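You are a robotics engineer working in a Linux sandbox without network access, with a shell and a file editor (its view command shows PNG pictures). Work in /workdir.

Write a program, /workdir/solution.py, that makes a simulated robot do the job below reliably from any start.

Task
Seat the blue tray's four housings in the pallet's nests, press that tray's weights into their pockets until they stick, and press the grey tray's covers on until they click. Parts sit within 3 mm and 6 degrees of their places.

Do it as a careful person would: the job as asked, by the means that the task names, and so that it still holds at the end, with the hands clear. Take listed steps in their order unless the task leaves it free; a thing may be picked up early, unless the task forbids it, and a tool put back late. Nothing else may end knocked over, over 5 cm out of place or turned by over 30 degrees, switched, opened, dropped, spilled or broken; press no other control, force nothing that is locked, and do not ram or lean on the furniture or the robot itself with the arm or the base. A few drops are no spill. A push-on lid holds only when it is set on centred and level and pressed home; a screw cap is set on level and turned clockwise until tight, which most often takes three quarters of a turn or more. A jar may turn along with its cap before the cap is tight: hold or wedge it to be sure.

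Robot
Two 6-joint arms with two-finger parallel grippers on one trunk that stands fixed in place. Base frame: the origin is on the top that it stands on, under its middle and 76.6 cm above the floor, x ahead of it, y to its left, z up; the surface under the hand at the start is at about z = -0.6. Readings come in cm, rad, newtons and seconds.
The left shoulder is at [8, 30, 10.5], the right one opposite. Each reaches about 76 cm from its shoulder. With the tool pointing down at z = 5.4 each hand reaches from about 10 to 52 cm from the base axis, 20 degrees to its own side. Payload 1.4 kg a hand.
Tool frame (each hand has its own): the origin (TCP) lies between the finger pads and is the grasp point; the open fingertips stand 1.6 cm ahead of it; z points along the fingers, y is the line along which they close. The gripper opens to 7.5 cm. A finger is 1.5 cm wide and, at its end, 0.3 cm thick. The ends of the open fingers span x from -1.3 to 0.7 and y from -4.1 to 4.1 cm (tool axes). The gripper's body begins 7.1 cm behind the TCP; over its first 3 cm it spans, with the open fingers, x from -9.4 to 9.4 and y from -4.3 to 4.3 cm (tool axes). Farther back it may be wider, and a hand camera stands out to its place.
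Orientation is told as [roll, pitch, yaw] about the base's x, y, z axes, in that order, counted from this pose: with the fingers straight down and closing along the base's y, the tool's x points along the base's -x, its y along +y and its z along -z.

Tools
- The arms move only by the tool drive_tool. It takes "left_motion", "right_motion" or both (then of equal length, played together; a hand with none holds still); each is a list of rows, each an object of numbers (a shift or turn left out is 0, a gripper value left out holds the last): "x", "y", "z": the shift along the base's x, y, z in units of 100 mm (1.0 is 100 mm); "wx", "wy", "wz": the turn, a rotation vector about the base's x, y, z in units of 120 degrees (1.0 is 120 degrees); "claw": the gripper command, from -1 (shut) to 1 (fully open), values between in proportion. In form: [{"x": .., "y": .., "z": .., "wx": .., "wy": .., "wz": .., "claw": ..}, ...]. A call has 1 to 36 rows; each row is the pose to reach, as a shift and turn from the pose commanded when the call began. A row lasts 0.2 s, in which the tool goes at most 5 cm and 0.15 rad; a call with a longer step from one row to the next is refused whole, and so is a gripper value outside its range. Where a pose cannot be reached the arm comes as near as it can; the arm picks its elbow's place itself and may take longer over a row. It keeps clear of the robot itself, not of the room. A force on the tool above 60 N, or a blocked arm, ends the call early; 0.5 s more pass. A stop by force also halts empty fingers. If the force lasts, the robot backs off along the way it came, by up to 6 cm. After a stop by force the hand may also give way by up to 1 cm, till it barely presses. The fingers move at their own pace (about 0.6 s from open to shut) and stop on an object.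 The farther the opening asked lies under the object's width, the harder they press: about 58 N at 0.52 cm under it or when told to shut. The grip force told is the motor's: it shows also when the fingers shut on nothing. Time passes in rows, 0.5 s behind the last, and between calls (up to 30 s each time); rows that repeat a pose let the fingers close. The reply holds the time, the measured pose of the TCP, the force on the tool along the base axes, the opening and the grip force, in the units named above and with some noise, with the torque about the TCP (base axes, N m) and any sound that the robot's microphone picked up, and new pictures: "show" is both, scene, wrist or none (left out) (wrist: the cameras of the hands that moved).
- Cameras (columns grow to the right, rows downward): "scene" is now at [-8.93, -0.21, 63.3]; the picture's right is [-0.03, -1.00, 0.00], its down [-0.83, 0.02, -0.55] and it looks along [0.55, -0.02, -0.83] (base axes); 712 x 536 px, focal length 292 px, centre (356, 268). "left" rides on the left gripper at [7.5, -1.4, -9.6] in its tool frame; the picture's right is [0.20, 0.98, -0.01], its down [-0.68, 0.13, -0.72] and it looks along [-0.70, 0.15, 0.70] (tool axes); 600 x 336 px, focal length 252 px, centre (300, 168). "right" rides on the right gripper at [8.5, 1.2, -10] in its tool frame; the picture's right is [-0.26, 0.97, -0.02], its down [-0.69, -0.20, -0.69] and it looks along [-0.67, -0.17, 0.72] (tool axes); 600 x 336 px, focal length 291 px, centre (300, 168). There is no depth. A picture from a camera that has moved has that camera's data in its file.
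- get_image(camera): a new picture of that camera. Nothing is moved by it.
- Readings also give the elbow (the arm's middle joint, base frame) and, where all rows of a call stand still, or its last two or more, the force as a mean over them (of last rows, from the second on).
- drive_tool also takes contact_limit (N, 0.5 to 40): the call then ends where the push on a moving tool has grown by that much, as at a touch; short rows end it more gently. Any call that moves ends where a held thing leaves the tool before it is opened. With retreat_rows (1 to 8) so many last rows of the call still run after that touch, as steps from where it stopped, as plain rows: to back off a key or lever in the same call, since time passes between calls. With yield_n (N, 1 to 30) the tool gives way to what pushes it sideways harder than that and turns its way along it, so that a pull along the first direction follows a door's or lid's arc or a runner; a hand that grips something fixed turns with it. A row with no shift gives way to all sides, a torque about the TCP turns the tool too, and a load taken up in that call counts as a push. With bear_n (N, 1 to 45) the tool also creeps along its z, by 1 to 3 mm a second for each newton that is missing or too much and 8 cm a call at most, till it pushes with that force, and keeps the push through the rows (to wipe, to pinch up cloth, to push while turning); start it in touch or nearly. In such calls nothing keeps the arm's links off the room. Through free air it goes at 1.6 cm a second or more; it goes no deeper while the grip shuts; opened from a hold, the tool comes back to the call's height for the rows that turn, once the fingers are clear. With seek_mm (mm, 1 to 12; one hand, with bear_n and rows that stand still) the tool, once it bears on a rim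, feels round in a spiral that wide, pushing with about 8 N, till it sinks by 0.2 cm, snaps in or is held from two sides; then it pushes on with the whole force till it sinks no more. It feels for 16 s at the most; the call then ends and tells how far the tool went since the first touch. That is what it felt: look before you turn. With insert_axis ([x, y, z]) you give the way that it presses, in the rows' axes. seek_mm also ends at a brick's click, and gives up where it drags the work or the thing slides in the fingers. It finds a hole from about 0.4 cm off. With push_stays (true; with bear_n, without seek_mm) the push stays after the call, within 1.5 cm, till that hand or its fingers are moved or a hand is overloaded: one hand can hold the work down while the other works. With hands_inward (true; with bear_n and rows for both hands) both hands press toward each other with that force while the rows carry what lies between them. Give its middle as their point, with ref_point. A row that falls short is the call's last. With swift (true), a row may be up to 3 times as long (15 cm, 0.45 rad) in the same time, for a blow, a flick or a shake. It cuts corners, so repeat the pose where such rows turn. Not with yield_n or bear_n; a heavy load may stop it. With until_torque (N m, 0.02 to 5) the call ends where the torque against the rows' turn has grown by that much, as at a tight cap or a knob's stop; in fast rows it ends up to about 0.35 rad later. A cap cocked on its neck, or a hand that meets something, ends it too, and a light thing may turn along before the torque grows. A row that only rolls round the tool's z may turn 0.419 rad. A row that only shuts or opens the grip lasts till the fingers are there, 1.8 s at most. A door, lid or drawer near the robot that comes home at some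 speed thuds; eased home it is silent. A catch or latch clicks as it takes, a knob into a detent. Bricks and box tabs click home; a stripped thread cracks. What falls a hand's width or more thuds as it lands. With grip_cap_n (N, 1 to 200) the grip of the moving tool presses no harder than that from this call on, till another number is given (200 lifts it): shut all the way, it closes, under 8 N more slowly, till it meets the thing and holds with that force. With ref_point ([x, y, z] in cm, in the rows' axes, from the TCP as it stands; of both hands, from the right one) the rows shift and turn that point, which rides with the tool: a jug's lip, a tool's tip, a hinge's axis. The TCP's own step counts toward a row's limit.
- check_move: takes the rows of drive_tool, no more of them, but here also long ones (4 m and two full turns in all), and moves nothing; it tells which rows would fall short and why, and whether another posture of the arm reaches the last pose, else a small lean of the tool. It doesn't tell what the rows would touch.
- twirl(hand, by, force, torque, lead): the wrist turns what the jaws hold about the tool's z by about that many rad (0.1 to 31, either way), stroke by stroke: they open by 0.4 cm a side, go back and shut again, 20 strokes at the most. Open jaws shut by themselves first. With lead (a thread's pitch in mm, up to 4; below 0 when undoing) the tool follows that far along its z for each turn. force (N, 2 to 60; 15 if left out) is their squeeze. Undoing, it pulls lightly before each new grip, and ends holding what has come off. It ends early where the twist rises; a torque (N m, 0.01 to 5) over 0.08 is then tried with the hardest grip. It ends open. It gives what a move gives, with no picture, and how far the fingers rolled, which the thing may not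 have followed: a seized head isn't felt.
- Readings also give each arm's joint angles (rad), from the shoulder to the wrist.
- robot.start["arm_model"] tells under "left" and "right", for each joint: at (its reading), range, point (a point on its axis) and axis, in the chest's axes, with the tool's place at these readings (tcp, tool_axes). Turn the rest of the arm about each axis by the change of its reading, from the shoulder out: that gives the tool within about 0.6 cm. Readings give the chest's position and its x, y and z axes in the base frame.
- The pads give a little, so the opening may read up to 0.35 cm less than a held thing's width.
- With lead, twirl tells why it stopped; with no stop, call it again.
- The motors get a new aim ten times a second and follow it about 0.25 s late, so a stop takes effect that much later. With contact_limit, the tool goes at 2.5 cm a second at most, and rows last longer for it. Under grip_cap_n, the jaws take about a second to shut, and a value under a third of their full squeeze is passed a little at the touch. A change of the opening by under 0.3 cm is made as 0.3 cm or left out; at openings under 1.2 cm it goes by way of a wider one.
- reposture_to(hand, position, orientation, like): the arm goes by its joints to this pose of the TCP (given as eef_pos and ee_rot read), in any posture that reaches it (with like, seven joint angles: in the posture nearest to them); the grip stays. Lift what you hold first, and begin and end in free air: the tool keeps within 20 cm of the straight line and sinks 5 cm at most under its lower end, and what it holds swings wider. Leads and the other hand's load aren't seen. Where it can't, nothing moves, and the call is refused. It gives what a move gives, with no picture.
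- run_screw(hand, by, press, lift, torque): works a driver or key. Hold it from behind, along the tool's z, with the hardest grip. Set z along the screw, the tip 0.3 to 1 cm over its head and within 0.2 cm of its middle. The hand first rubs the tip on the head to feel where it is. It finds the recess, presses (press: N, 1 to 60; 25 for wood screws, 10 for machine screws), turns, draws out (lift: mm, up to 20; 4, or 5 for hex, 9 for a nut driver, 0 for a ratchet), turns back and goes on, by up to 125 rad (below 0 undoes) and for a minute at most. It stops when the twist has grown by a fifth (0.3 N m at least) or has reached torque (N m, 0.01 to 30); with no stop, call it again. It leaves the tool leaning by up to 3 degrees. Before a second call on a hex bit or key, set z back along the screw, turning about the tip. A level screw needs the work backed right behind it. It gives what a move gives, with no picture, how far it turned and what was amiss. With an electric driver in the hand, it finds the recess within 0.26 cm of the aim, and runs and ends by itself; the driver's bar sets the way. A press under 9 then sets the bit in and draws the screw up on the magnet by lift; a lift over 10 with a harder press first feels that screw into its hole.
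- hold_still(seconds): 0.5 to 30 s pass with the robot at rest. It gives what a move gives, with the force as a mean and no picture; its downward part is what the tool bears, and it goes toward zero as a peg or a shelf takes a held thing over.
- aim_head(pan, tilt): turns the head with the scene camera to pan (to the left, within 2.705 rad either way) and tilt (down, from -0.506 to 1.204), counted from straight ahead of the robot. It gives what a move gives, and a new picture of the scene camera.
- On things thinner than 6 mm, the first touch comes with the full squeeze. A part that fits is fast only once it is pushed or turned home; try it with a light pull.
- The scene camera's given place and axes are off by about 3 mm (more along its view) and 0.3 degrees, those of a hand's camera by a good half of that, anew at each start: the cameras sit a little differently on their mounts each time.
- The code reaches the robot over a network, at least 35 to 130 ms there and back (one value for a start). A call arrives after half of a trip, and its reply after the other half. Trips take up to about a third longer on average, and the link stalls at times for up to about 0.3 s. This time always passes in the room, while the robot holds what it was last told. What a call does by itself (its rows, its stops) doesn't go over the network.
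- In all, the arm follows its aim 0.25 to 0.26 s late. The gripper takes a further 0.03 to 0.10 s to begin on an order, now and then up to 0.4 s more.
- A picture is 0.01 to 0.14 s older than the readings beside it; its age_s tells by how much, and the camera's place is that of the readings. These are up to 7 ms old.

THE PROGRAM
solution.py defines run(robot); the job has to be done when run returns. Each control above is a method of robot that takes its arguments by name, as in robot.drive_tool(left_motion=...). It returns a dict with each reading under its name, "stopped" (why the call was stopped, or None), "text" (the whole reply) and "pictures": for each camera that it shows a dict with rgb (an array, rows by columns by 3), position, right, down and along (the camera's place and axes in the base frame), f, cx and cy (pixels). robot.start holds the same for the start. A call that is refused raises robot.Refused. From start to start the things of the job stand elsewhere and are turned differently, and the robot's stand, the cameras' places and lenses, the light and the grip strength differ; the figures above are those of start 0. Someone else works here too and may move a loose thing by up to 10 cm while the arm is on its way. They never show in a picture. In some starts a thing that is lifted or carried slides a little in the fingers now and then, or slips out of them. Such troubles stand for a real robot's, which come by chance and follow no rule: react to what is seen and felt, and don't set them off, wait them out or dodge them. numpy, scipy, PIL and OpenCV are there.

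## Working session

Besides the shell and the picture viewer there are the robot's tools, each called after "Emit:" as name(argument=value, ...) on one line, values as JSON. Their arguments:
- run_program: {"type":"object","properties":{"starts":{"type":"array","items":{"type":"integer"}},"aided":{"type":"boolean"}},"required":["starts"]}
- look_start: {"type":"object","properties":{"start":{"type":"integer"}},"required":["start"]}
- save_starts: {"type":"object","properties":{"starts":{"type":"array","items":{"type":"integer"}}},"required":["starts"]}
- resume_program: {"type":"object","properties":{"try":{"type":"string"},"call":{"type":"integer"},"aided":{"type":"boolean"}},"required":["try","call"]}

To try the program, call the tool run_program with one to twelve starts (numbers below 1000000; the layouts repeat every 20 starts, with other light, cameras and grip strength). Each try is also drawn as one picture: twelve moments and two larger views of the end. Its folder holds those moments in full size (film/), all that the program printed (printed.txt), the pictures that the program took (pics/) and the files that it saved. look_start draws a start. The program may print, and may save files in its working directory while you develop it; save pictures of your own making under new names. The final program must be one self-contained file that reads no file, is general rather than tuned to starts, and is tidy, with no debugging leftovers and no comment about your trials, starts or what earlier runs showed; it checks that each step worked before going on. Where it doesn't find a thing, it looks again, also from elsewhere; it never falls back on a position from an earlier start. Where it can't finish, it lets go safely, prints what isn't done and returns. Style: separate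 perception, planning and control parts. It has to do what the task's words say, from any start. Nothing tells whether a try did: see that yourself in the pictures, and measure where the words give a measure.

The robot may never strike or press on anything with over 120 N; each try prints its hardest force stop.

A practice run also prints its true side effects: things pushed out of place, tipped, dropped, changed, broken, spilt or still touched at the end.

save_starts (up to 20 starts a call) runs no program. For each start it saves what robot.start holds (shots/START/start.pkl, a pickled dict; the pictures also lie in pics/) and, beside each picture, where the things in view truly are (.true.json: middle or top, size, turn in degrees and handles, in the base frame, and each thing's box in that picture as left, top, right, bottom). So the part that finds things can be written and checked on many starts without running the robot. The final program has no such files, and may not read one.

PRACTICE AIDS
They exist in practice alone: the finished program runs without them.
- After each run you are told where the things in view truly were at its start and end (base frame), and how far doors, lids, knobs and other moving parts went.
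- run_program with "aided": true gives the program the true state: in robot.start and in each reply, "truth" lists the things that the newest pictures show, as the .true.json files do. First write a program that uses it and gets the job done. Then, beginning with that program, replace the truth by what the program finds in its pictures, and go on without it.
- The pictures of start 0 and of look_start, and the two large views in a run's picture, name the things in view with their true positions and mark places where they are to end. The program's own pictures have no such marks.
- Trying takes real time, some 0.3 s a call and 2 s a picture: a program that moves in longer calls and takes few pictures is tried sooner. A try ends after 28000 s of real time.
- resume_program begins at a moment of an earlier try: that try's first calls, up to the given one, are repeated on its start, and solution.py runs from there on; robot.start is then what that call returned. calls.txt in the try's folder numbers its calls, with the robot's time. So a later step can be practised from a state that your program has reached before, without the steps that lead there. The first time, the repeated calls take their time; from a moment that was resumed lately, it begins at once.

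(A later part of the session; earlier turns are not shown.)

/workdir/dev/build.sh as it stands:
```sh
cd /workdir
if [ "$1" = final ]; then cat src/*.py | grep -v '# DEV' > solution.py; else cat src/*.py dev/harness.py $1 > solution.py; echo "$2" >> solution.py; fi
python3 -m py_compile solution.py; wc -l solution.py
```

View /workdir/v/ends.png

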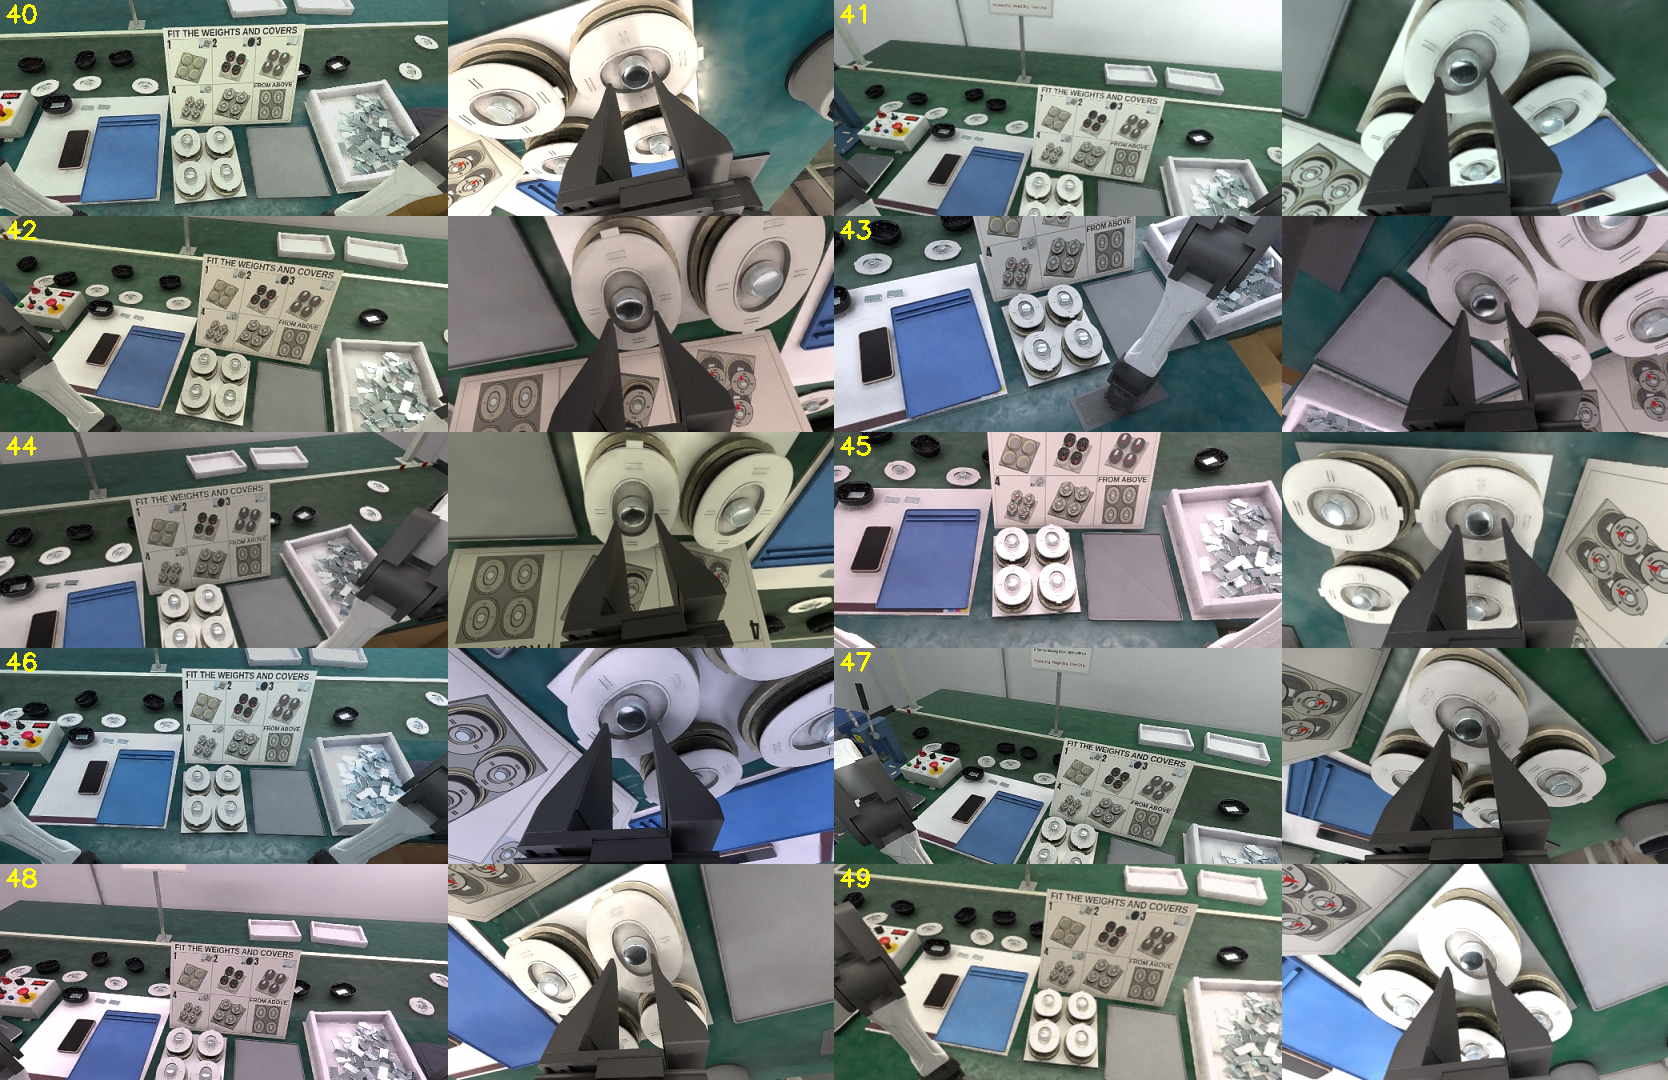

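Emit:
run_program(starts=[1050,2371,30592,417,5534,60175,716,8893,90458,100279,123460,777783])

```text
start 1050: the program ran to its end; ended at 555 s after 433 calls; force stops 0; side effects: none; picture: runs/027_start1050/film.png
truly, at the start (base frame, cm): nest pallet middle [34.0, -8.3, 0.7], turned -96.0 degrees; speaker housing middle [31.1, 13.0, 2.0], turned -29.0 degrees; speaker housing middle [33.2, 23.5, 2.0], turned 5.0 degrees; speaker housing middle [43.3, 11.1, 2.0], turned -147.0 degrees; speaker housing middle [46.4, 22.9, 2.0], turned 53.0 degrees; ballast weight middle [53.4, 8.5, 1.2], turned 179.0 degrees; housing cover middle [37.5, -26.7, 0.7], turned -47.0 degrees; ballast weight middle [53.6, 14.2, 1.2], turned 175.0 degrees; housing cover middle [38.8, -38.0, 0.7], turned 36.0 degrees; ballast weight middle [54.9, 18.9, 1.2], turned -38.0 degrees; housing cover middle [25.5, -25.4, 0.7], turned -52.0 degrees; ballast weight middle [55.3, 24.2, 1.2], turned 5.0 degrees; housing cover middle [23.9, -36.9, 0.7], turned 125.0 degrees; mobile phone middle [45.6, 34.0, 0.3], turned -95.0 degrees; work board middle [47.3, 27.3, -0.4], turned -96.0 degrees; cover tray middle [31.1, -31.8, -0.1], turned -97.0 degrees
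truly, at the end (base frame, cm): nest pallet middle [34.0, -8.3, 0.7], turned -96.0 degrees; speaker housing middle [39.6, -14.1, 2.4], turned 174.0 degrees; speaker housing middle [28.4, -2.5, 2.4], turned -6.0 degrees; speaker housing middle [27.3, -12.8, 2.4], turned 175.0 degrees; speaker housing middle [40.7, -3.8, 2.4], turned -6.0 degrees; ballast weight middle [39.6, -14.1, 2.5], turned 172.0 degrees; housing cover middle [39.8, -14.1, 4.5], turned -7.0 degrees; housing cover middle [40.5, -3.8, 4.5], turned 173.0 degrees; housing cover middle [28.6, -2.5, 4.5], turned -7.0 degrees; ballast weight middle [28.4, -2.5, 2.5], turned -7.0 degrees; housing cover middle [27.1, -12.8, 4.5], turned 174.0 degrees; steel weight middle [22.8, -54.2, 1.0], turned 36.0 degrees; steel weight middle [23.8, -55.3, 1.3], turned 24.0 degrees; steel weight middle [22.3, -57.5, 0.7], turned -5.0 degrees; steel weight middle [27.0, -57.5, 2.0], turned -67.0 degrees; steel weight middle [27.6, -55.3, 1.4], turned 32.0 degrees
truly, parts that move: kitchen scale tare button slides from 0 (shut) to 2 (open) mm: -0 at the start, -0 to -0 on the way, -0 at the end
All housings are seated, with their weights stuck and their covers clicked on.

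start 2371: the program ran to its end; ended at 546 s after 405 calls; force stops 0; side effects: none; picture: runs/027_start2371/film.png
truly, at the start (base frame, cm): nest pallet middle [25.9, -9.3, 0.5], turned -90.0 degrees; speaker housing middle [24.2, 12.3, 1.8], turned -43.0 degrees; speaker housing middle [26.3, 23.1, 1.8], turned -15.0 degrees; speaker housing middle [37.2, 9.9, 1.8], turned -161.0 degrees; speaker housing middle [37.5, 21.7, 1.8], turned 92.0 degrees; ballast weight middle [47.3, 7.1, 1.1], turned 167.0 degrees; housing cover middle [31.8, -31.1, 0.5], turned -57.0 degrees; ballast weight middle [47.6, 11.6, 1.1], turned 159.0 degrees; housing cover middle [30.6, -41.5, 0.5], turned -16.0 degrees; ballast weight middle [48.4, 17.0, 1.1], turned 0.0 degrees; housing cover middle [19.7, -29.7, 0.5], turned 178.0 degrees; ballast weight middle [48.9, 21.6, 1.1], turned 179.0 degrees; housing cover middle [18.2, -39.4, 0.5], turned -11.0 degrees; mobile phone middle [39.8, 32.0, 0.1], turned -95.0 degrees; leaflet middle [51.5, -22.4, 12.5], turned -96.0 degrees; work board middle [41.5, 25.3, -0.6], turned -96.0 degrees
truly, at the end (base frame, cm): nest pallet middle [25.9, -9.3, 0.5], turned -90.0 degrees; speaker housing middle [32.1, -14.5, 2.2], turned 179.0 degrees; speaker housing middle [19.8, -4.1, 2.2], turned 0.0 degrees; speaker housing middle [19.7, -14.6, 2.2], turned 180.0 degrees; speaker housing middle [32.1, -4.2, 2.2], turned 180.0 degrees; housing cover middle [32.3, -4.2, 4.4], turned -1.0 degrees; ballast weight middle [32.1, -14.5, 2.3], turned -180.0 degrees; housing cover middle [32.3, -14.5, 4.4], turned -1.0 degrees; ballast weight middle [19.8, -4.1, 2.3], turned 3.0 degrees; housing cover middle [19.6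, -4.1, 4.4], turned -179.0 degrees; housing cover middle [19.9, -14.6, 4.4], turned -2.0 degrees; steel weight middle [17.6, -57.1, 1.1], turned 24.0 degrees; steel weight middle [16.5, -56.1, 0.8], turned 36.0 degrees; steel weight middle [21.3, -57.2, 1.2], turned 32.0 degrees; steel weight middle [20.7, -59.4, 1.8], turned -67.0 degrees; steel weight middle [19.8, -60.2, 1.2], turned -174.0 degrees
truly, parts that move: kitchen scale tare button slides from 0 (shut) to 2 (open) mm: -0 at the start, -0 to -0 on the way, -0 at the end
All housings are seated, with their weights stuck and their covers clicked on.

start 30592: the program ran to its end; ended at 543 s after 441 calls; force stops 0; side effects: none; picture: runs/027_start30592/film.png
truly, at the start (base frame, cm): nest pallet middle [29.8, 1.5, 1.0], turned -83.0 degrees; speaker housing middle [24.5, 20.5, 2.3], turned 7.0 degrees; speaker housing middle [23.5, 33.6, 2.3], turned 23.0 degrees; speaker housing middle [37.6, 22.9, 2.3], turned -32.0 degrees; speaker housing middle [36.5, 34.3, 2.3], turned -164.0 degrees; ballast weight middle [46.8, 20.7, 1.5], turned 176.0 degrees; housing cover middle [39.6, -17.3, 1.0], turned 152.0 degrees; ballast weight middle [45.6, 25.8, 1.5], turned -1.0 degrees; housing cover middle [41.3, -29.6, 1.0], turned -161.0 degrees; ballast weight middle [46.3, 31.2, 1.5], turned 3.0 degrees; housing cover middle [27.5, -18.4, 1.0], turned -130.0 degrees; ballast weight middle [45.1, 36.7, 1.5], turned -1.0 degrees; housing cover middle [28.8, -30.1, 1.0], turned 60.0 degrees; housing tray middle [33.1, 27.7, 0.7], turned 93.0 degrees; work board middle [36.3, 38.3, -0.1], turned -84.0 degrees; cover tray middle [33.4, -23.6, 0.1], turned -84.0 degrees
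truly, at the end (base frame, cm): nest pallet middle [29.8, 1.5, 1.0], turned -83.0 degrees; speaker housing middle [24.2, -4.4, 2.7], turned 6.0 degrees; speaker housing middle [23.1, 6.0, 2.7], turned 6.0 degrees; speaker housing middle [36.5, -3.0, 2.7], turned 6.0 degrees; speaker housing middle [35.3, 7.4, 2.7], turned -174.0 degrees; ballast weight middle [36.5, -3.0, 2.7], turned -174.0 degrees; housing cover middle [22.9, 6.0, 4.8], turned -176.0 degrees; housing cover middle [36.3, -3.0, 4.8], turned -175.0 degrees; ballast weight middle [35.3, 7.4, 2.7], turned 6.0 degrees; housing cover middle [35.1, 7.4, 4.8], turned -174.0 degrees; housing cover middle [24.0, -4.4, 4.8], turned -174.0 degrees; steel weight middle [30.1, -53.3, 1.2], turned -58.0 degrees; steel weight middle [29.9, -49.9, 1.0], turned 7.0 degrees; steel weight middle [29.6, -46.5, 1.2], turned 49.0 degrees; steel weight middle [30.9, -47.4, 1.6], turned 36.0 degrees; steel weight middle [33.7, -49.9, 1.6], turned -161.0 degrees
truly, parts that move: kitchen scale tare button slides from 0 (shut) to 2 (open) mm: -0 at the start, -0 to -0 on the way, -0 at the end
All housings are seated, with their weights stuck and their covers clicked on.

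start 417: the program ran to its end; ended at 446 s after 350 calls; force stops 0; side effects: none; picture: runs/027_start417/film.png
truly, at the start (base frame, cm): nest pallet middle [32.7, 1.1, 0.4], turned -89.0 degrees; speaker housing middle [24.6, 21.3, 1.7], turned 28.0 degrees; speaker housing middle [25.0, 31.4, 1.7], turned -162.0 degrees; speaker housing middle [39.3, 21.3, 1.7], turned 116.0 degrees; speaker housing middle [37.2, 33.3, 1.7], turned -163.0 degrees; ballast weight middle [48.0, 19.2, 1.0], turned -4.0 degrees; housing cover middle [36.8, -17.7, 0.4], turned -92.0 degrees; ballast weight middle [47.5, 24.6, 1.0], turned 7.0 degrees; housing cover middle [38.3, -28.8, 0.4], turned -168.0 degrees; ballast weight middle [47.4, 29.5, 1.0], turned 13.0 degrees; housing cover middle [22.0, -16.4, 0.5], turned 177.0 degrees; ballast weight middle [48.0, 34.3, 1.0], turned -166.0 degrees; housing cover middle [23.8, -30.3, 0.4], turned -8.0 degrees; housing tray middle [34.8, 26.8, 0.1], turned 90.0 degrees; work board middle [40.5, 36.9, -0.7], turned -89.0 degrees; cover tray middle [30.8, -24.1, -0.4], turned -82.0 degrees
truly, at the end (base frame, cm): nest pallet middle [32.7, 1.1, 0.4], turned -89.0 degrees; speaker housing middle [39.0, -3.9, 2.1], turned 1.0 degrees; speaker housing middle [26.3, 6.2, 2.1], turned -178.0 degrees; speaker housing middle [26.6, -4.2, 2.1], turned -179.0 degrees; speaker housing middle [38.7, 6.4, 2.1], turned -179.0 degrees; ballast weight middle [39.0, -3.9, 2.2], turned 0.0 degrees; housing cover middle [38.5, 6.4, 4.3], turned -177.0 degrees; housing cover middle [38.8, -3.9, 4.3], turned -179.0 degrees; housing cover middle [26.1, 6.2, 4.3], turned -177.0 degrees; ballast weight middle [38.7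, 6.4, 2.2], turned -179.0 degrees; housing cover middle [26.8, -4.2, 4.3], turned 1.0 degrees; steel weight middle [26.4, -53.9, 0.7], turned -63.0 degrees; steel weight middle [26.5, -50.5, 0.4], turned 2.0 degrees; steel weight middle [26.5, -47.1, 0.7], turned 44.0 degrees; steel weight middle [27.7, -48.0, 1.1], turned 31.0 degrees; steel weight middle [30.3, -50.8, 1.1], turned -166.0 degrees
All housings are seated, with their weights stuck and their covers clicked on.

start 5534: the program ran to its end; ended at 515 s after 356 calls; force stops 0; side effects: none; picture: runs/027_start5534/film.png
truly, at the start (base frame, cm): nest pallet middle [33.1, 4.2, 1.1], turned -96.0 degrees; speaker housing middle [30.8, 27.5, 2.4], turned -7.0 degrees; speaker housing middle [29.9, 38.3, 2.4], turned 77.0 degrees; speaker housing middle [43.0, 25.7, 2.4], turned 168.0 degrees; speaker housing middle [43.9, 38.1, 2.4], turned 20.0 degrees; ballast weight middle [53.1, 21.6, 1.6], turned 152.0 degrees; housing cover middle [39.2, -14.0, 1.1], turned 157.0 degrees; ballast weight middle [53.4, 27.6, 1.6], turned 173.0 degrees; housing cover middle [37.1, -25.3, 1.1], turned -130.0 degrees; ballast weight middle [54.0, 32.3, 1.6], turned 163.0 degrees; housing cover middle [21.5, -12.4, 1.2], turned -6.0 degrees; ballast weight middle [54.8, 37.7, 1.6], turned 174.0 degrees; housing cover middle [25.9, -22.6, 1.1], turned 84.0 degrees; housing tray middle [41.1, 31.2, 0.8], turned 84.0 degrees; steel weight middle [30.9, -38.7, 1.4], turned -12.0 degrees; work board middle [47.3, 40.8, 0.0], turned -96.0 degrees
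truly, at the end (base frame, cm): nest pallet middle [33.1, 4.2, 1.1], turned -96.0 degrees; speaker housing middle [26.4, -0.3, 2.8], turned -7.0 degrees; speaker housing middle [27.4, 10.0, 2.8], turned -7.0 degrees; speaker housing middle [38.7, -1.6, 2.8], turned 175.0 degrees; speaker housing middle [39.8, 8.7, 2.8], turned -5.0 degrees; housing cover middle [26.2, -0.3, 4.9], turned 173.0 degrees; housing cover middle [38.5, -1.6, 4.9], turned 175.0 degrees; housing cover middle [40.0, 8.7, 4.9], turned -6.0 degrees; ballast weight middle [38.7, -1.6, 2.9], turned 175.0 degrees; housing cover middle [27.6, 10.0, 4.9], turned -6.0 degrees; steel weight middle [24.1, -52.4, 2.2], turned 78.0 degrees; steel weight middle [22.7, -54.8, 1.9], turned -52.0 degrees; steel weight middle [24.0, -52.8, 1.7], turned 127.0 degrees; steel weight middle [22.4, -52.2, 1.1], turned 7.0 degrees; steel weight middle [22.9, -55.8, 1.4], turned -158.0 degrees; steel weight middle [21.3, -47.3, 1.3], turned -71.0 degrees
truly, parts that move: kitchen scale tare button slides from 0 (shut) to 2 (open) mm: -0 at the start, -0 to -0 on the way, -0 at the end
Setback: a housing isn't where it was seen.
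All housings are seated, with their weights stuck and their covers clicked on.

start 60175: the program ran to its end; ended at 534 s after 399 calls; force stops 0; side effects: none; picture: runs/027_start60175/film.png
truly, at the start (base frame, cm): nest pallet middle [33.9, 5.6, 0.7], turned -86.0 degrees; speaker housing middle [26.4, 27.2, 2.0], turned 5.0 degrees; speaker housing middle [23.6, 38.9, 2.0], turned -148.0 degrees; speaker housing middle [39.1, 27.7, 2.0], turned 178.0 degrees; speaker housing middle [36.8, 38.5, 2.0], turned 64.0 degrees; ballast weight middle [49.1, 27.3, 1.2], turned -178.0 degrees; housing cover middle [41.5, -12.9, 0.7], turned 34.0 degrees; ballast weight middle [48.5, 33.0, 1.2], turned 2.0 degrees; housing cover middle [42.8, -24.1, 0.7], turned -173.0 degrees; ballast weight middle [47.9, 38.0, 1.2], turned 9.0 degrees; housing cover middle [28.8, -12.7, 0.7], turned -150.0 degrees; ballast weight middle [47.0, 42.9, 1.2], turned 176.0 degrees; housing cover middle [31.0, -24.4, 0.7], turned 110.0 degrees; housing tray middle [35.8, 33.3, 0.4], turned 98.0 degrees; steel weight middle [40.2, -37.4, 1.0], turned 1.0 degrees; steel weight middle [40.0, -40.6, 0.7], turned -48.0 degrees
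truly, at the end (base frame, cm): nest pallet middle [33.9, 5.6, 0.7], turned -86.0 degrees; speaker housing middle [28.0, 0.1, 2.4], turned 5.0 degrees; speaker housing middle [27.4, 10.5, 2.4], turned -177.0 degrees; speaker housing middle [40.4, 0.8, 2.4], turned -176.0 degrees; speaker housing middle [39.7, 11.2, 2.4], turned 4.0 degrees; ballast weight middle [40.4, 0.8, 2.4], turned -175.0 degrees; housing cover middle [27.2, 10.5, 4.5], turned -177.0 degrees; housing cover middle [40.6, 0.8, 4.5], turned 3.0 degrees; housing cover middle [39.9, 11.2, 4.5], turned 5.0 degrees; housing cover middle [27.8, 0.1, 4.5], turned -175.0 degrees; steel weight middle [32.7, -47.9, 0.9], turned -58.0 degrees; steel weight middle [32.4, -44.4, 0.7], turned 7.0 degrees; steel weight middle [34.9, -52.4, 0.7], turned 20.0 degrees; steel weight middle [35.8, -54.9, 1.5], turned -39.0 degrees; steel weight middle [36.6, -52.3, 1.8], turned 91.0 degrees; steel weight middle [32.2, -41.1, 0.9], turned 49.0 degrees
truly, parts that move: kitchen scale tare button slides from 0 (shut) to 2 (open) mm: -0 at the start, -0 to -0 on the way, -0 at the end
All housings are seated, with their weights stuck and their covers clicked on.

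start 716: the program ran to its end; ended at 612 s after 458 calls; force stops 0; side effects: none; picture: runs/027_start716/film.png
truly, at the start (base frame, cm): nest pallet middle [32.1, 4.9, 0.4], turned -86.0 degrees; speaker housing middle [25.6, 23.7, 1.7], turned 12.0 degrees; speaker housing middle [23.8, 36.6, 1.7], turned 58.0 degrees; speaker housing middle [37.5, 26.4, 1.7], turned 142.0 degrees; speaker housing middle [40.0, 37.2, 1.7], turned 48.0 degrees; ballast weight middle [48.2, 23.7, 1.0], turned -3.0 degrees; housing cover middle [37.2, -13.4, 0.4], turned -157.0 degrees; ballast weight middle [48.9, 28.5, 1.0], turned 179.0 degrees; housing cover middle [39.5, -24.7, 0.4], turned -67.0 degrees; ballast weight middle [48.8, 34.3, 1.0], turned -174.0 degrees; housing cover middle [25.6, -12.7, 0.5], turned 38.0 degrees; ballast weight middle [48.6, 39.6, 1.0], turned 9.0 degrees; housing cover middle [26.4, -23.9, 0.4], turned 7.0 degrees; housing tray middle [35.5, 31.2, 0.1], turned 90.0 degrees; steel weight middle [33.6, -39.3, 0.7], turned -5.0 degrees; work board middle [40.5, 41.6, -0.7], turned -90.0 degrees
truly, at the end (base frame, cm): nest pallet middle [32.0, 4.9, 0.4], turned -86.0 degrees; speaker housing middle [26.2, -0.8, 2.1], turned 4.0 degrees; speaker housing middle [25.5, 9.5, 2.1], turned 4.0 degrees; speaker housing middle [38.6, 0.1, 2.1], turned -176.0 degrees; speaker housing middle [37.8, 10.5, 2.1], turned 5.0 degrees; housing cover middle [25.3, 9.5, 4.3], turned -175.0 degrees; ballast weight middle [38.6, 0.1, 2.2], turned -174.0 degrees; housing cover middle [38.8, 0.1, 4.3], turned 4.0 degrees; housing cover middle [37.6, 10.5, 4.3], turned -175.0 degrees; housing cover middle [26.4, -0.8, 4.3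], turned 4.0 degrees; steel weight middle [25.1, -49.0, 0.7], turned -64.0 degrees; steel weight middle [28.5, -53.8, 1.6], turned 85.0 degrees; steel weight middle [26.8, -53.8, 0.4], turned 14.0 degrees; steel weight middle [27.4, -56.3, 1.3], turned -45.0 degrees; steel weight middle [28.4, -54.2, 1.1], turned 134.0 degrees; steel weight middle [25.2, -45.6, 0.4], turned 1.0 degrees
truly, parts that move: kitchen scale tare button slides from 0 (shut) to 2 (open) mm: -0 at the start, -0 to -0 on the way, -0 at the end
Setback: a housing isn't where it was let go.
All housings are seated, with their weights stuck and their covers clicked on.

start 8893: the program ran to its end; ended at 451 s after 332 calls; force stops 0; side effects: none; picture: runs/027_start8893/film.png
truly, at the start (base frame, cm): nest pallet middle [33.0, 7.0, 0.6], turned -91.0 degrees; speaker housing middle [26.9, 30.1, 1.9], turned -17.0 degrees; speaker housing middle [27.7, 40.6, 1.9], turned 170.0 degrees; speaker housing middle [41.3, 27.7, 1.9], turned 176.0 degrees; speaker housing middle [41.5, 39.7, 1.9], turned 15.0 degrees; ballast weight middle [50.8, 24.8, 1.1], turned -2.0 degrees; housing cover middle [38.4, -12.8, 0.6], turned -112.0 degrees; ballast weight middle [50.8, 29.7, 1.1], turned -163.0 degrees; housing cover middle [36.7, -23.7, 0.6], turned 10.0 degrees; ballast weight middle [51.4, 35.5, 1.1], turned -11.0 degrees; housing cover middle [25.0, -11.3, 0.6], turned 32.0 degrees; housing cover middle [23.4, -22.4, 0.6], turned -161.0 degrees; housing tray middle [38.1, 33.5, 0.3], turned 87.0 degrees; steel weight middle [32.4, -36.9, 0.9], turned -8.0 degrees; steel weight middle [39.9, -41.1, 1.3], turned -128.0 degrees; steel weight middle [37.7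, -41.0, 0.9], turned -78.0 degrees
truly, at the end (base frame, cm): nest pallet middle [33.0, 7.0, 0.6], turned -91.0 degrees; speaker housing middle [26.8, 1.9, 2.3], turned -1.0 degrees; speaker housing middle [26.9, 12.3, 2.3], turned 179.0 degrees; speaker housing middle [39.2, 1.8, 2.3], turned 179.0 degrees; speaker housing middle [39.3, 12.1, 2.3], turned -1.0 degrees; housing cover middle [39.4, 1.8, 4.4], turned -1.0 degrees; ballast weight middle [39.2, 1.8, 2.4], turned 177.0 degrees; housing cover middle [26.7, 12.3, 4.4], turned 179.0 degrees; housing cover middle [39.5, 12.1, 4.4], turned -1.0 degrees; housing cover middle [26.6, 1.9, 4.4], turned 178.0 degrees; steel weight middle [25.2, -53.5, 1.4], turned -48.0 degrees; steel weight middle [26.4, -51.0, 1.7], turned 82.0 degrees; steel weight middle [24.8, -50.9, 0.6], turned 11.0 degrees; steel weight middle [25.5, -54.4, 0.9], turned -155.0 degrees; steel weight middle [26.3, -51.4, 1.2], turned 131.0 degrees; steel weight middle [23.3, -46.0, 0.8], turned -67.0 degrees
All housings are seated, with their weights stuck and their covers clicked on.

start 90458: the program ran to its end; ended at 466 s after 344 calls; force stops 0; side effects: none; picture: runs/027_start90458/film.png
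truly, at the start (base frame, cm): nest pallet middle [30.5, -2.6, 1.1], turned -91.0 degrees; speaker housing middle [26.3, 19.7, 2.5], turned 16.0 degrees; speaker housing middle [20.8, 29.6, 2.5], turned 111.0 degrees; speaker housing middle [38.3, 20.7, 2.5], turned -106.0 degrees; speaker housing middle [35.5, 31.9, 2.5], turned 14.0 degrees; ballast weight middle [47.3, 18.3, 1.7], turned 9.0 degrees; housing cover middle [40.3, -20.6, 1.2], turned 66.0 degrees; ballast weight middle [46.4, 23.8, 1.7], turned -161.0 degrees; housing cover middle [40.8, -31.8, 1.2], turned 146.0 degrees; ballast weight middle [46.2, 29.0, 1.7], turned -178.0 degrees; housing cover middle [28.3, -21.0, 1.2], turned -139.0 degrees; ballast weight middle [46.1, 34.5, 1.7], turned -167.0 degrees; housing cover middle [26.8, -32.5, 1.2], turned -167.0 degrees; housing tray middle [33.8, 25.8, 0.9], turned 93.0 degrees; cover tray middle [33.7, -26.5, 0.3], turned -88.0 degrees; work board middle [37.3, 35.9, 0.1], turned -90.0 degrees
truly, at the end (base frame, cm): nest pallet middle [30.5, -2.6, 1.1], turned -91.0 degrees; speaker housing middle [24.2, -7.7, 2.9], turned -1.0 degrees; speaker housing middle [24.5, 2.7, 2.9], turned 179.0 degrees; speaker housing middle [36.6, -8.0, 2.9], turned 0.0 degrees; speaker housing middle [36.8, 2.5, 2.9], turned -1.0 degrees; ballast weight middle [36.6, -8.0, 2.9], turned -2.0 degrees; housing cover middle [37.0, 2.5, 5.0], turned -2.0 degrees; housing cover middle [36.4, -8.0, 5.0], turned 179.0 degrees; housing cover middle [24.3, 2.7, 5.0], turned 179.0 degrees; ballast weight middle [36.8, 2.5, 2.9], turned 179.0 degrees; housing cover middle [24.0, -7.7, 5.0], turned 179.0 degrees; steel weight middle [27.0, -52.0, 1.2], turned 2.0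 degrees; steel weight middle [27.0, -55.5, 1.4], turned -63.0 degrees; steel weight middle [27.1, -48.7, 1.4], turned 44.0 degrees; steel weight middle [28.3, -49.6, 1.8], turned 31.0 degrees; steel weight middle [30.8, -52.4, 1.8], turned -166.0 degrees
truly, parts that move: kitchen scale tare button slides from 0 (shut) to 2 (open) mm: -0 at the start, -0 to -0 on the way, -0 at the end
All housings are seated, with their weights stuck and their covers clicked on.

start 100279: the program ran to its end; ended at 1450 s after 807 calls; force stops 0; side effects: none; picture: runs/027_start100279/film.png
truly, at the start (base frame, cm): nest pallet middle [31.4, -10.0, 0.7], turned -88.0 degrees; speaker housing middle [30.2, 11.4, 2.0], turned 152.0 degrees; speaker housing middle [29.7, 22.2, 2.0], turned 42.0 degrees; speaker housing middle [41.9, 11.0, 2.0], turned 49.0 degrees; speaker housing middle [42.5, 21.9, 2.0], turned 26.0 degrees; ballast weight middle [51.4, 6.5, 1.3], turned 154.0 degrees; housing cover middle [35.3, -29.3, 0.7], turned 53.0 degrees; ballast weight middle [51.8, 12.5, 1.3], turned 170.0 degrees; housing cover middle [37.5, -41.1, 0.7], turned 25.0 degrees; ballast weight middle [52.1, 17.0, 1.3], turned -15.0 degrees; housing cover middle [23.7, -28.7, 0.7], turned 95.0 degrees; ballast weight middle [52.8, 22.0, 1.3], turned 168.0 degrees; housing cover middle [23.9, -40.0, 0.7], turned -17.0 degrees; mobile phone middle [43.3, 32.2, 0.3], turned -94.0 degrees; work board middle [45.2, 25.6, -0.4], turned -95.0 degrees; cover tray middle [29.8, -34.7, -0.1], turned -94.0 degrees
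truly, at the end (base frame, cm): nest pallet middle [31.4, -10.0, 0.7], turned -88.0 degrees; speaker housing middle [37.8, -15.0, 2.4], turned -179.0 degrees; speaker housing middle [25.1, -5.0, 2.4], turned 0.0 degrees; speaker housing middle [25.3, -15.4, 2.4], turned 1.0 degrees; speaker housing middle [37.5, -4.7, 2.4], turned 3.0 degrees; housing cover middle [24.9, -5.0, 4.6], turned -179.0 degrees; ballast weight middle [42.6, 12.3, 1.3], turned -175.0 degrees; housing cover middle [37.5, -41.1, 0.7], turned 25.0 degrees; housing cover middle [25.1, -15.4, 4.6], turned -180.0 degrees; ballast weight middle [37.5, -4.7, 2.6], turned -176.0 degrees; housing cover middle [23.9, -40.0, 0.7], turned -17.0 degrees; steel weight middle [22.6, -56.5, 1.0], turned 38.0 degrees; steel weight middle [23.7, -57.5, 1.3], turned 26.0 degrees; steel weight middle [22.3, -59.8, 0.7], turned -4.0 degrees; steel weight middle [27.5, -57.5, 1.4], turned 34.0 degrees; steel weight middle [26.9, -59.7, 2.0], turned -66.0 degrees
truly, parts that move: kitchen scale tare button slides from 0 (shut) to 2 (open) mm: -0 at the start, -0 to -0 on the way, -0 at the end
Setback: a housing isn't where it was seen.
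Setback: a weight slipped out of the fingers.
Setback: the seat for a weight isn't where it was.
Setback: the seat for a weight isn't where it was.
Setback: the fingers missed a weight.
Setback: a housing isn't where it was let go.
Setback: a housing isn't where it was seen.
Setback: the seat for a housing isn't where it was.
Not done: 1 housing(s), 1 weight(s), 2 cover(s)

start 123460: the program ran to its end; ended at 488 s after 381 calls; force stops 0; side effects: none; picture: runs/027_start123460/film.png
truly, at the start (base frame, cm): nest pallet middle [29.8, -0.7, 0.6], turned -83.0 degrees; speaker housing middle [25.1, 19.2, 2.0], turned 17.0 degrees; speaker housing middle [25.7, 31.1, 2.0], turned -54.0 degrees; speaker housing middle [37.4, 18.8, 2.0], turned 135.0 degrees; speaker housing middle [37.9, 29.2, 2.0], turned 157.0 degrees; ballast weight middle [46.8, 18.8, 1.2], turned -177.0 degrees; housing cover middle [38.5, -20.2, 0.6], turned -95.0 degrees; ballast weight middle [47.0, 24.0, 1.2], turned -179.0 degrees; housing cover middle [40.2, -31.2, 0.6], turned 178.0 degrees; ballast weight middle [46.9, 28.5, 1.2], turned -164.0 degrees; housing cover middle [25.3, -20.7, 0.6], turned 127.0 degrees; ballast weight middle [46.4, 33.5, 1.2], turned 172.0 degrees; housing cover middle [24.2, -31.8, 0.6], turned 38.0 degrees; housing tray middle [33.9, 25.5, 0.4], turned 93.0 degrees; work board middle [38.4, 36.1, -0.4], turned -87.0 degrees; cover tray middle [31.9, -26.0, -0.2], turned -88.0 degrees
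truly, at the end (base frame, cm): nest pallet middle [29.8, -0.7, 0.6], turned -83.0 degrees; speaker housing middle [24.2, -6.6, 2.4], turned 6.0 degrees; speaker housing middle [22.9, 3.8, 2.4], turned 8.0 degrees; speaker housing middle [36.5, -5.2, 2.4], turned -174.0 degrees; speaker housing middle [35.4, 5.2, 2.4], turned -173.0 degrees; ballast weight middle [36.5, -5.2, 2.4], turned -173.0 degrees; housing cover middle [35.2, 5.2, 4.5], turned -173.0 degrees; housing cover middle [36.3, -5.2, 4.5], turned -174.0 degrees; housing cover middle [22.7, 3.7, 4.5], turned -173.0 degrees; ballast weight middle [35.4, 5.2, 2.4], turned -173.0 degrees; housing cover middle [24.0, -6.7, 4.5], turned -174.0 degrees; steel weight middle [27.2, -51.6, 0.7], turned 4.0 degrees; steel weight middle [27.3, -55.1, 0.9], turned -61.0 degrees; steel weight middle [27.2, -48.3, 0.9], turned 46.0 degrees; steel weight middle [28.4, -49.2, 1.3], turned 33.0 degrees; steel weight middle [31.0, -51.9, 1.3], turned -164.0 degrees
truly, parts that move: kitchen scale tare button slides from 0 (shut) to 2 (open) mm: -0 at the start, -0 to -0 on the way, -0 at the end
All housings are seated, with their weights stuck and their covers clicked on.

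start 777783: the program ran to its end; ended at 607 s after 437 calls; force stops 0; side effects: none; picture: runs/027_start777783/film.png
truly, at the start (base frame, cm): nest pallet middle [27.9, -22.9, 1.0], turned -94.0 degrees; speaker housing middle [24.7, 1.2, 2.3], turned -67.0 degrees; speaker housing middle [24.5, 12.1, 2.3], turned -6.0 degrees; speaker housing middle [37.7, -3.3, 2.3], turned 145.0 degrees; speaker housing middle [39.1, 8.2, 2.3], turned -166.0 degrees; ballast weight middle [46.9, -5.9, 1.6], turned 170.0 degrees; housing cover middle [32.8, -41.8, 1.0], turned -82.0 degrees; ballast weight middle [47.9, -0.5, 1.6], turned -3.0 degrees; housing cover middle [31.8, -53.0, 1.0], turned 178.0 degrees; ballast weight middle [48.5, 5.3, 1.6], turned 171.0 degrees; housing cover middle [18.7, -40.0, 1.0], turned 13.0 degrees; ballast weight middle [48.5, 9.8, 1.6], turned 165.0 degrees; housing cover middle [19.4, -50.8, 1.0], turned -5.0 degrees; leaflet middle [51.7, -34.3, 13.0], turned -96.0 degrees; mobile phone middle [39.3, 20.0, 0.6], turned -95.0 degrees; work board middle [41.1, 13.3, -0.1], turned -96.0 degrees
truly, at the end (base frame, cm): nest pallet middle [27.9, -22.9, 1.0], turned -94.0 degrees; speaker housing middle [21.3, -27.6, 2.7], turned 174.0 degrees; speaker housing middle [34.6, -18.3, 2.7], turned -5.0 degrees; speaker housing middle [33.6, -28.6, 2.7], turned 176.0 degrees; speaker housing middle [22.2, -17.3, 2.7], turned 175.0 degrees; housing cover middle [34.8, -18.3, 4.9], turned -4.0 degrees; housing cover middle [33.4, -28.6, 4.9], turned 176.0 degrees; ballast weight middle [22.2, -17.3, 2.8], turned 177.0 degrees; housing cover middle [22.0, -17.2, 4.9], turned 174.0 degrees; ballast weight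 middle [21.3, -27.6, 2.8], turned 173.0 degrees; housing cover middle [21.5, -27.7, 4.9], turned -6.0 degrees; kitchen scale tare button middle [26.4, 46.0, 1.6], slid to -0.0 (shut 0.0, open 0.2); cover tray middle [25.5, -46.7, 0.2], turned -96.0 degrees; kitchen scale middle [34.4, 52.4, 0.6], turned -84.0 degrees; steel weight middle [25.8, -66.4, 1.3], turned -11.0 degrees; steel weight middle [17.1, -68.4, 1.3], turned 37.0 degrees
truly, parts that move: kitchen scale tare button slides from 0 (shut) to 2 (open) mm: -0 at the start, -0 to -0 on the way, -0 at the end
Setback: a housing isn't where it was seen.
All housings are seated, with their weights stuck and their covers clicked on.
```

```bash
cd /workdir; cmp solution.py /tmp/final_v1.py && echo same; ls runs/027_start100279/pics/*.png | sed 's/.*\///; s/.png//' | tr '\n' ' '; echo; cat runs/027_start100279/pics/$(ls runs/027_start100279/pics | grep json | sed -n 50p); ls dev; cat dev/flow.sh dev/show.sh
```

```text
same
000_left 000_right 000_scene 004_scene 007_right 009_right 012_right 016_left 018_left 021_left 024_left 027_left 032_left 034_left 039_left 046_left 051_right 054_right 059_right 062_right 065_right 072_right 076_left 078_left 083_left 086_left 088_left 095_left 097_left 100_scene 102_left 105_left 107_left 111_scene 113_right 117_left 119_left 124_left 126_left 130_left 137_left 139_left 143_left 154_left 156_left 159_left 167_left 175_left 178_left 180_left 190_left 193_left 197_left 200_left 207_left 216_left 218_left 222_left 228_left 230_left 237_left 240_left 247_left 251_right 253_right 259_right 261_right 264_right 272_right 279_right 283_left 287_left 293_left 297_scene 299_left 301_left 303_left 306_left 308_left 310_left 312_left 314_left 317_left 320_right 322_right 325_right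 328_left 330_left 332_left 336_right 338_right 340_right 344_scene 346_right 348_right 350_right 354_right 356_right 359_scene 362_scene 372_right 374_right 376_right 378_right 381_right 383_right 385_right 387_right 389_right 392_right 394_right 396_right 398_right 400_right 402_right 406_left 408_left 410_left 413_right 416_right 418_right 420_right 422_right 425_left 427_left 431_right 434_right 444_right 446_right 448_right 450_scene 453_scene 464_right 466_right 468_right 471_left 473_left 477_right 480_right 494_right 496_right 498_right 499_right 500_right 501_right 505_right 507_right 509_right 520_scene 522_right 524_right 526_right 529_scene 531_right 533_right 535_right 537_right 539_right 541_right 543_right 546_left 548_left 552_right 554_right 566_right 568_right 577_right 585_right 593_right 602_right 607_right 609_scene 611_right 613_right 615_right 618_scene 620_right 622_right 624_right 626_right 628_right 630_right 632_right 635_left 637_left 640_right 642_right 647_right 649_right 651_right 652_right 653_right 654_right 660_right 662_right 664_right 666_scene 668_right 670_right 672_right 675_scene 677_right 679_right 682_left 684_left 687_right 690_right 696_right 698_right 700_right 702_scene 705_scene 719_right 721_right 723_right 725_right 727_right 729_right 731_right 733_right 736_right 738_right 740_right 742_right 744_right 746_right 748_right 750_right 752_right 754_right 756_right 758_right 761_right 763_right 766_left 768_left 770_left 773_left 778_left 780_left 783_left 789_left 792_right 794_right 798_right 800_right 804_right 806_right 818_right 820_right 822_right 826_right 828_right 832_right 835_right 846_right 848_scene 851_scene 853_right 855_right 858_left 860_left 
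{"position": [41.43, 9.66, 10.36], "right": [0.2595, 0.9658, 0.0038], "down": [0.5011, -0.138, 0.8543], "along": [0.8256, -0.2197, -0.5197], "f": 254.4, "cx": 300.0, "cy": 168.0, "age_s": 0.04}aim30.pkl
arm.pkl
ba1.pkl
ba10.pkl
ba14.pkl
ba7.pkl
bias.py
build.sh
cal.py
cal_arm.py
cal_arm2.py
cal_ba.py
cal_finger.py
cal_shapes.py
cams1.pkl
cams10.pkl
cams14.pkl
cams7.pkl
collect.py
covstat.py
covz.py
drops.py
dropset.pkl
e1.py
e2.py
e3.py
e4.py
e5.py
e6.py
e7.py
ed.py
elb.py
ends.py
fake.py
finger.pkl
first.py
firsts.pkl
flow.sh
geo.py
harness.py
hunt0.py
hunttest.py
inject.py
inject2.py
innov.py
jt.py
leaf.py
margins.py
mont.py
moved.py
ov.py
plot.py
regress.py
rel.py
replay.py
resid.py
selfmap.py
show.sh
slide.py
slips.py
st30.pkl
sum.py
t_survey.py
wcal.py
widths.py
x_play.py
xlib.py
for d in "$@"; do echo "== $d"; grep -E "INJECTED|PRINT Setback: |^> transfer|^> track|^< transfer|^> lower" $d/out.txt | cut -c1-90 | sed 's/PRINT Setback: //; s/> transfer/T/; s/< transfer offset//; s/> lower.*/L/; s/\[ *-\?0\. .*0\.\]/ok/' | awk '{printf "%s%s", ($0 ~ /^T/ ? "\n" : " | "), substr($0,1,$0 ~ /^T/ ? 12 : 46)}'; echo; done
# usage: show.sh rundir from to
awk -v a=$2 -v b=$3 '{ if (match($0,/#[0-9]+/)) n=substr($0,RSTART+1,RLENGTH-1)+0; if (n>=a && n<=b) print }' $1/out.txt | sed -E 's/ +/ /g; s/ t[0-9]+ / /; s/\[ /[/g; s/ \]/]/g' | cut -c1-${4:-230}
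```

View /workdir/runs/027_start100279/film.png

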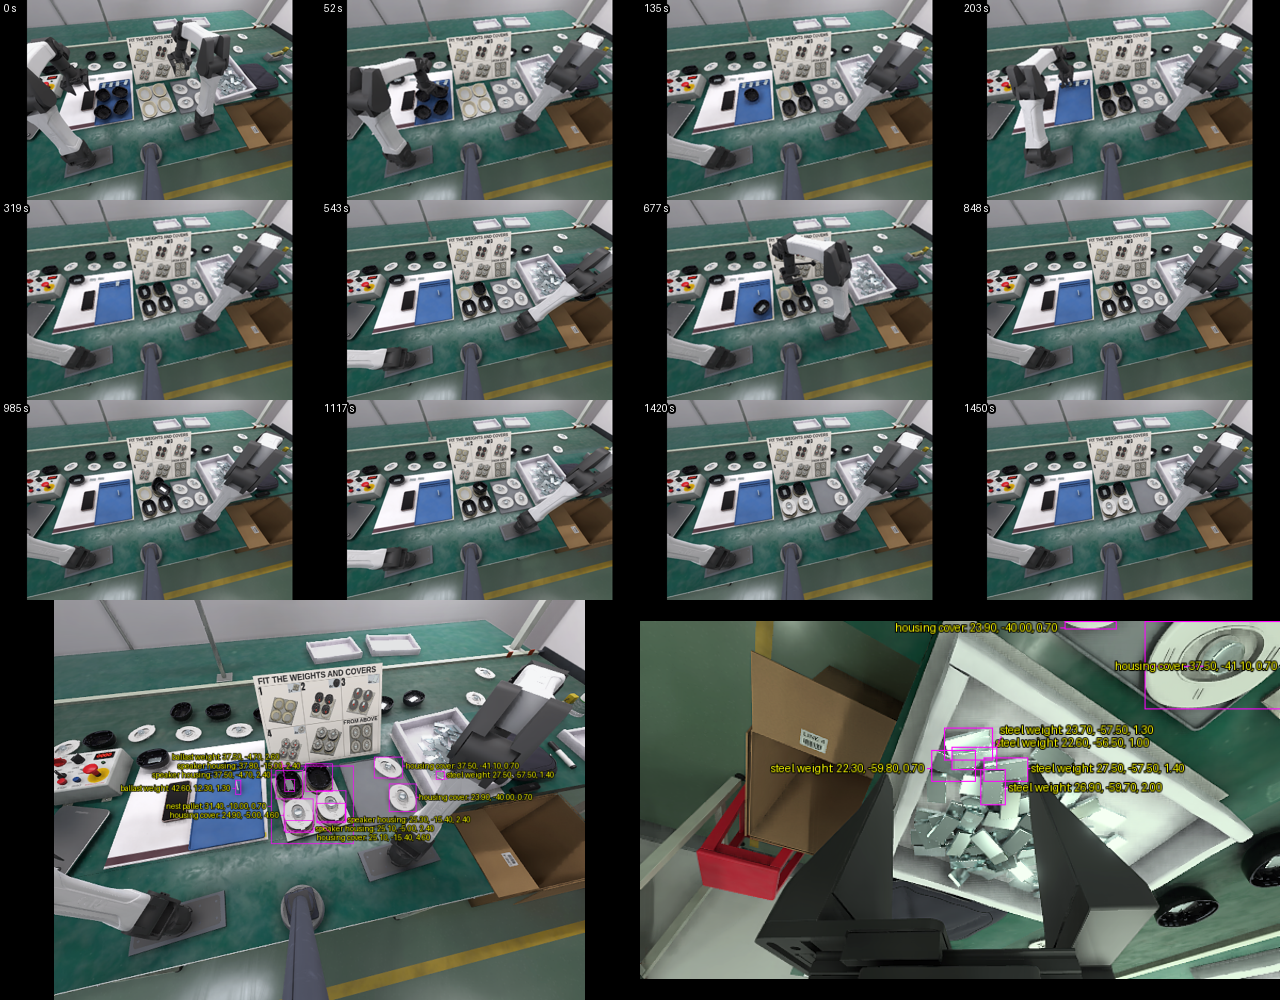

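```bash
cd /workdir && cat dev/mont.py | head -20; cat > dev/pm.py <<'E'
import sys,glob,cv2,numpy as np
d=sys.argv[1]; ims=[]
for n in sys.argv[2].split(','):
    p=glob.glob(f'{d}/pics/{int(n):03d}_*.png')[0]; im=cv2.imread(p)
    if 'scene' in p: im=cv2.resize(im[170:338,200:500],(600,336),interpolation=cv2.INTER_CUBIC)
    im=(255*(im/255)**.75).astype(np.uint8); cv2.putText(im,n,(5,22),0,.8,(0,255,255),2); ims.append(im)
while len(ims)%3: ims.append(ims[0]*0)
cv2.imwrite('v/a.png',np.vstack([np.hstack(ims[i:i+3]) for i in range(0,len(ims),3)]))
E
python3 dev/pm.py runs/027_start100279 297,332,336,338,340,344,346,350,354,356,362,372; sh dev/build.sh
```

```text
import sys,pickle,cv2,numpy as np
def mont(ims,cols,out):
    h=max(i.shape[0] for i in ims);w=max(i.shape[1] for i in ims)
    ims=[cv2.copyMakeBorder(i,0,h-i.shape[0],0,w-i.shape[1],0) for i in ims]
    while len(ims)%cols: ims.append(ims[0]*0)
    cv2.imwrite(out,np.vstack([np.hstack(ims[i:i+cols]) for i in range(0,len(ims),cols)])[...,::-1])
def gam(im,g=.6): return (255*(im/255.)**g).astype(np.uint8)
def lab(im,t): im=np.ascontiguousarray(im).copy(); cv2.putText(im,str(t),(4,16),0,.55,(255,255,0),2); return im
1854 solution.py
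```

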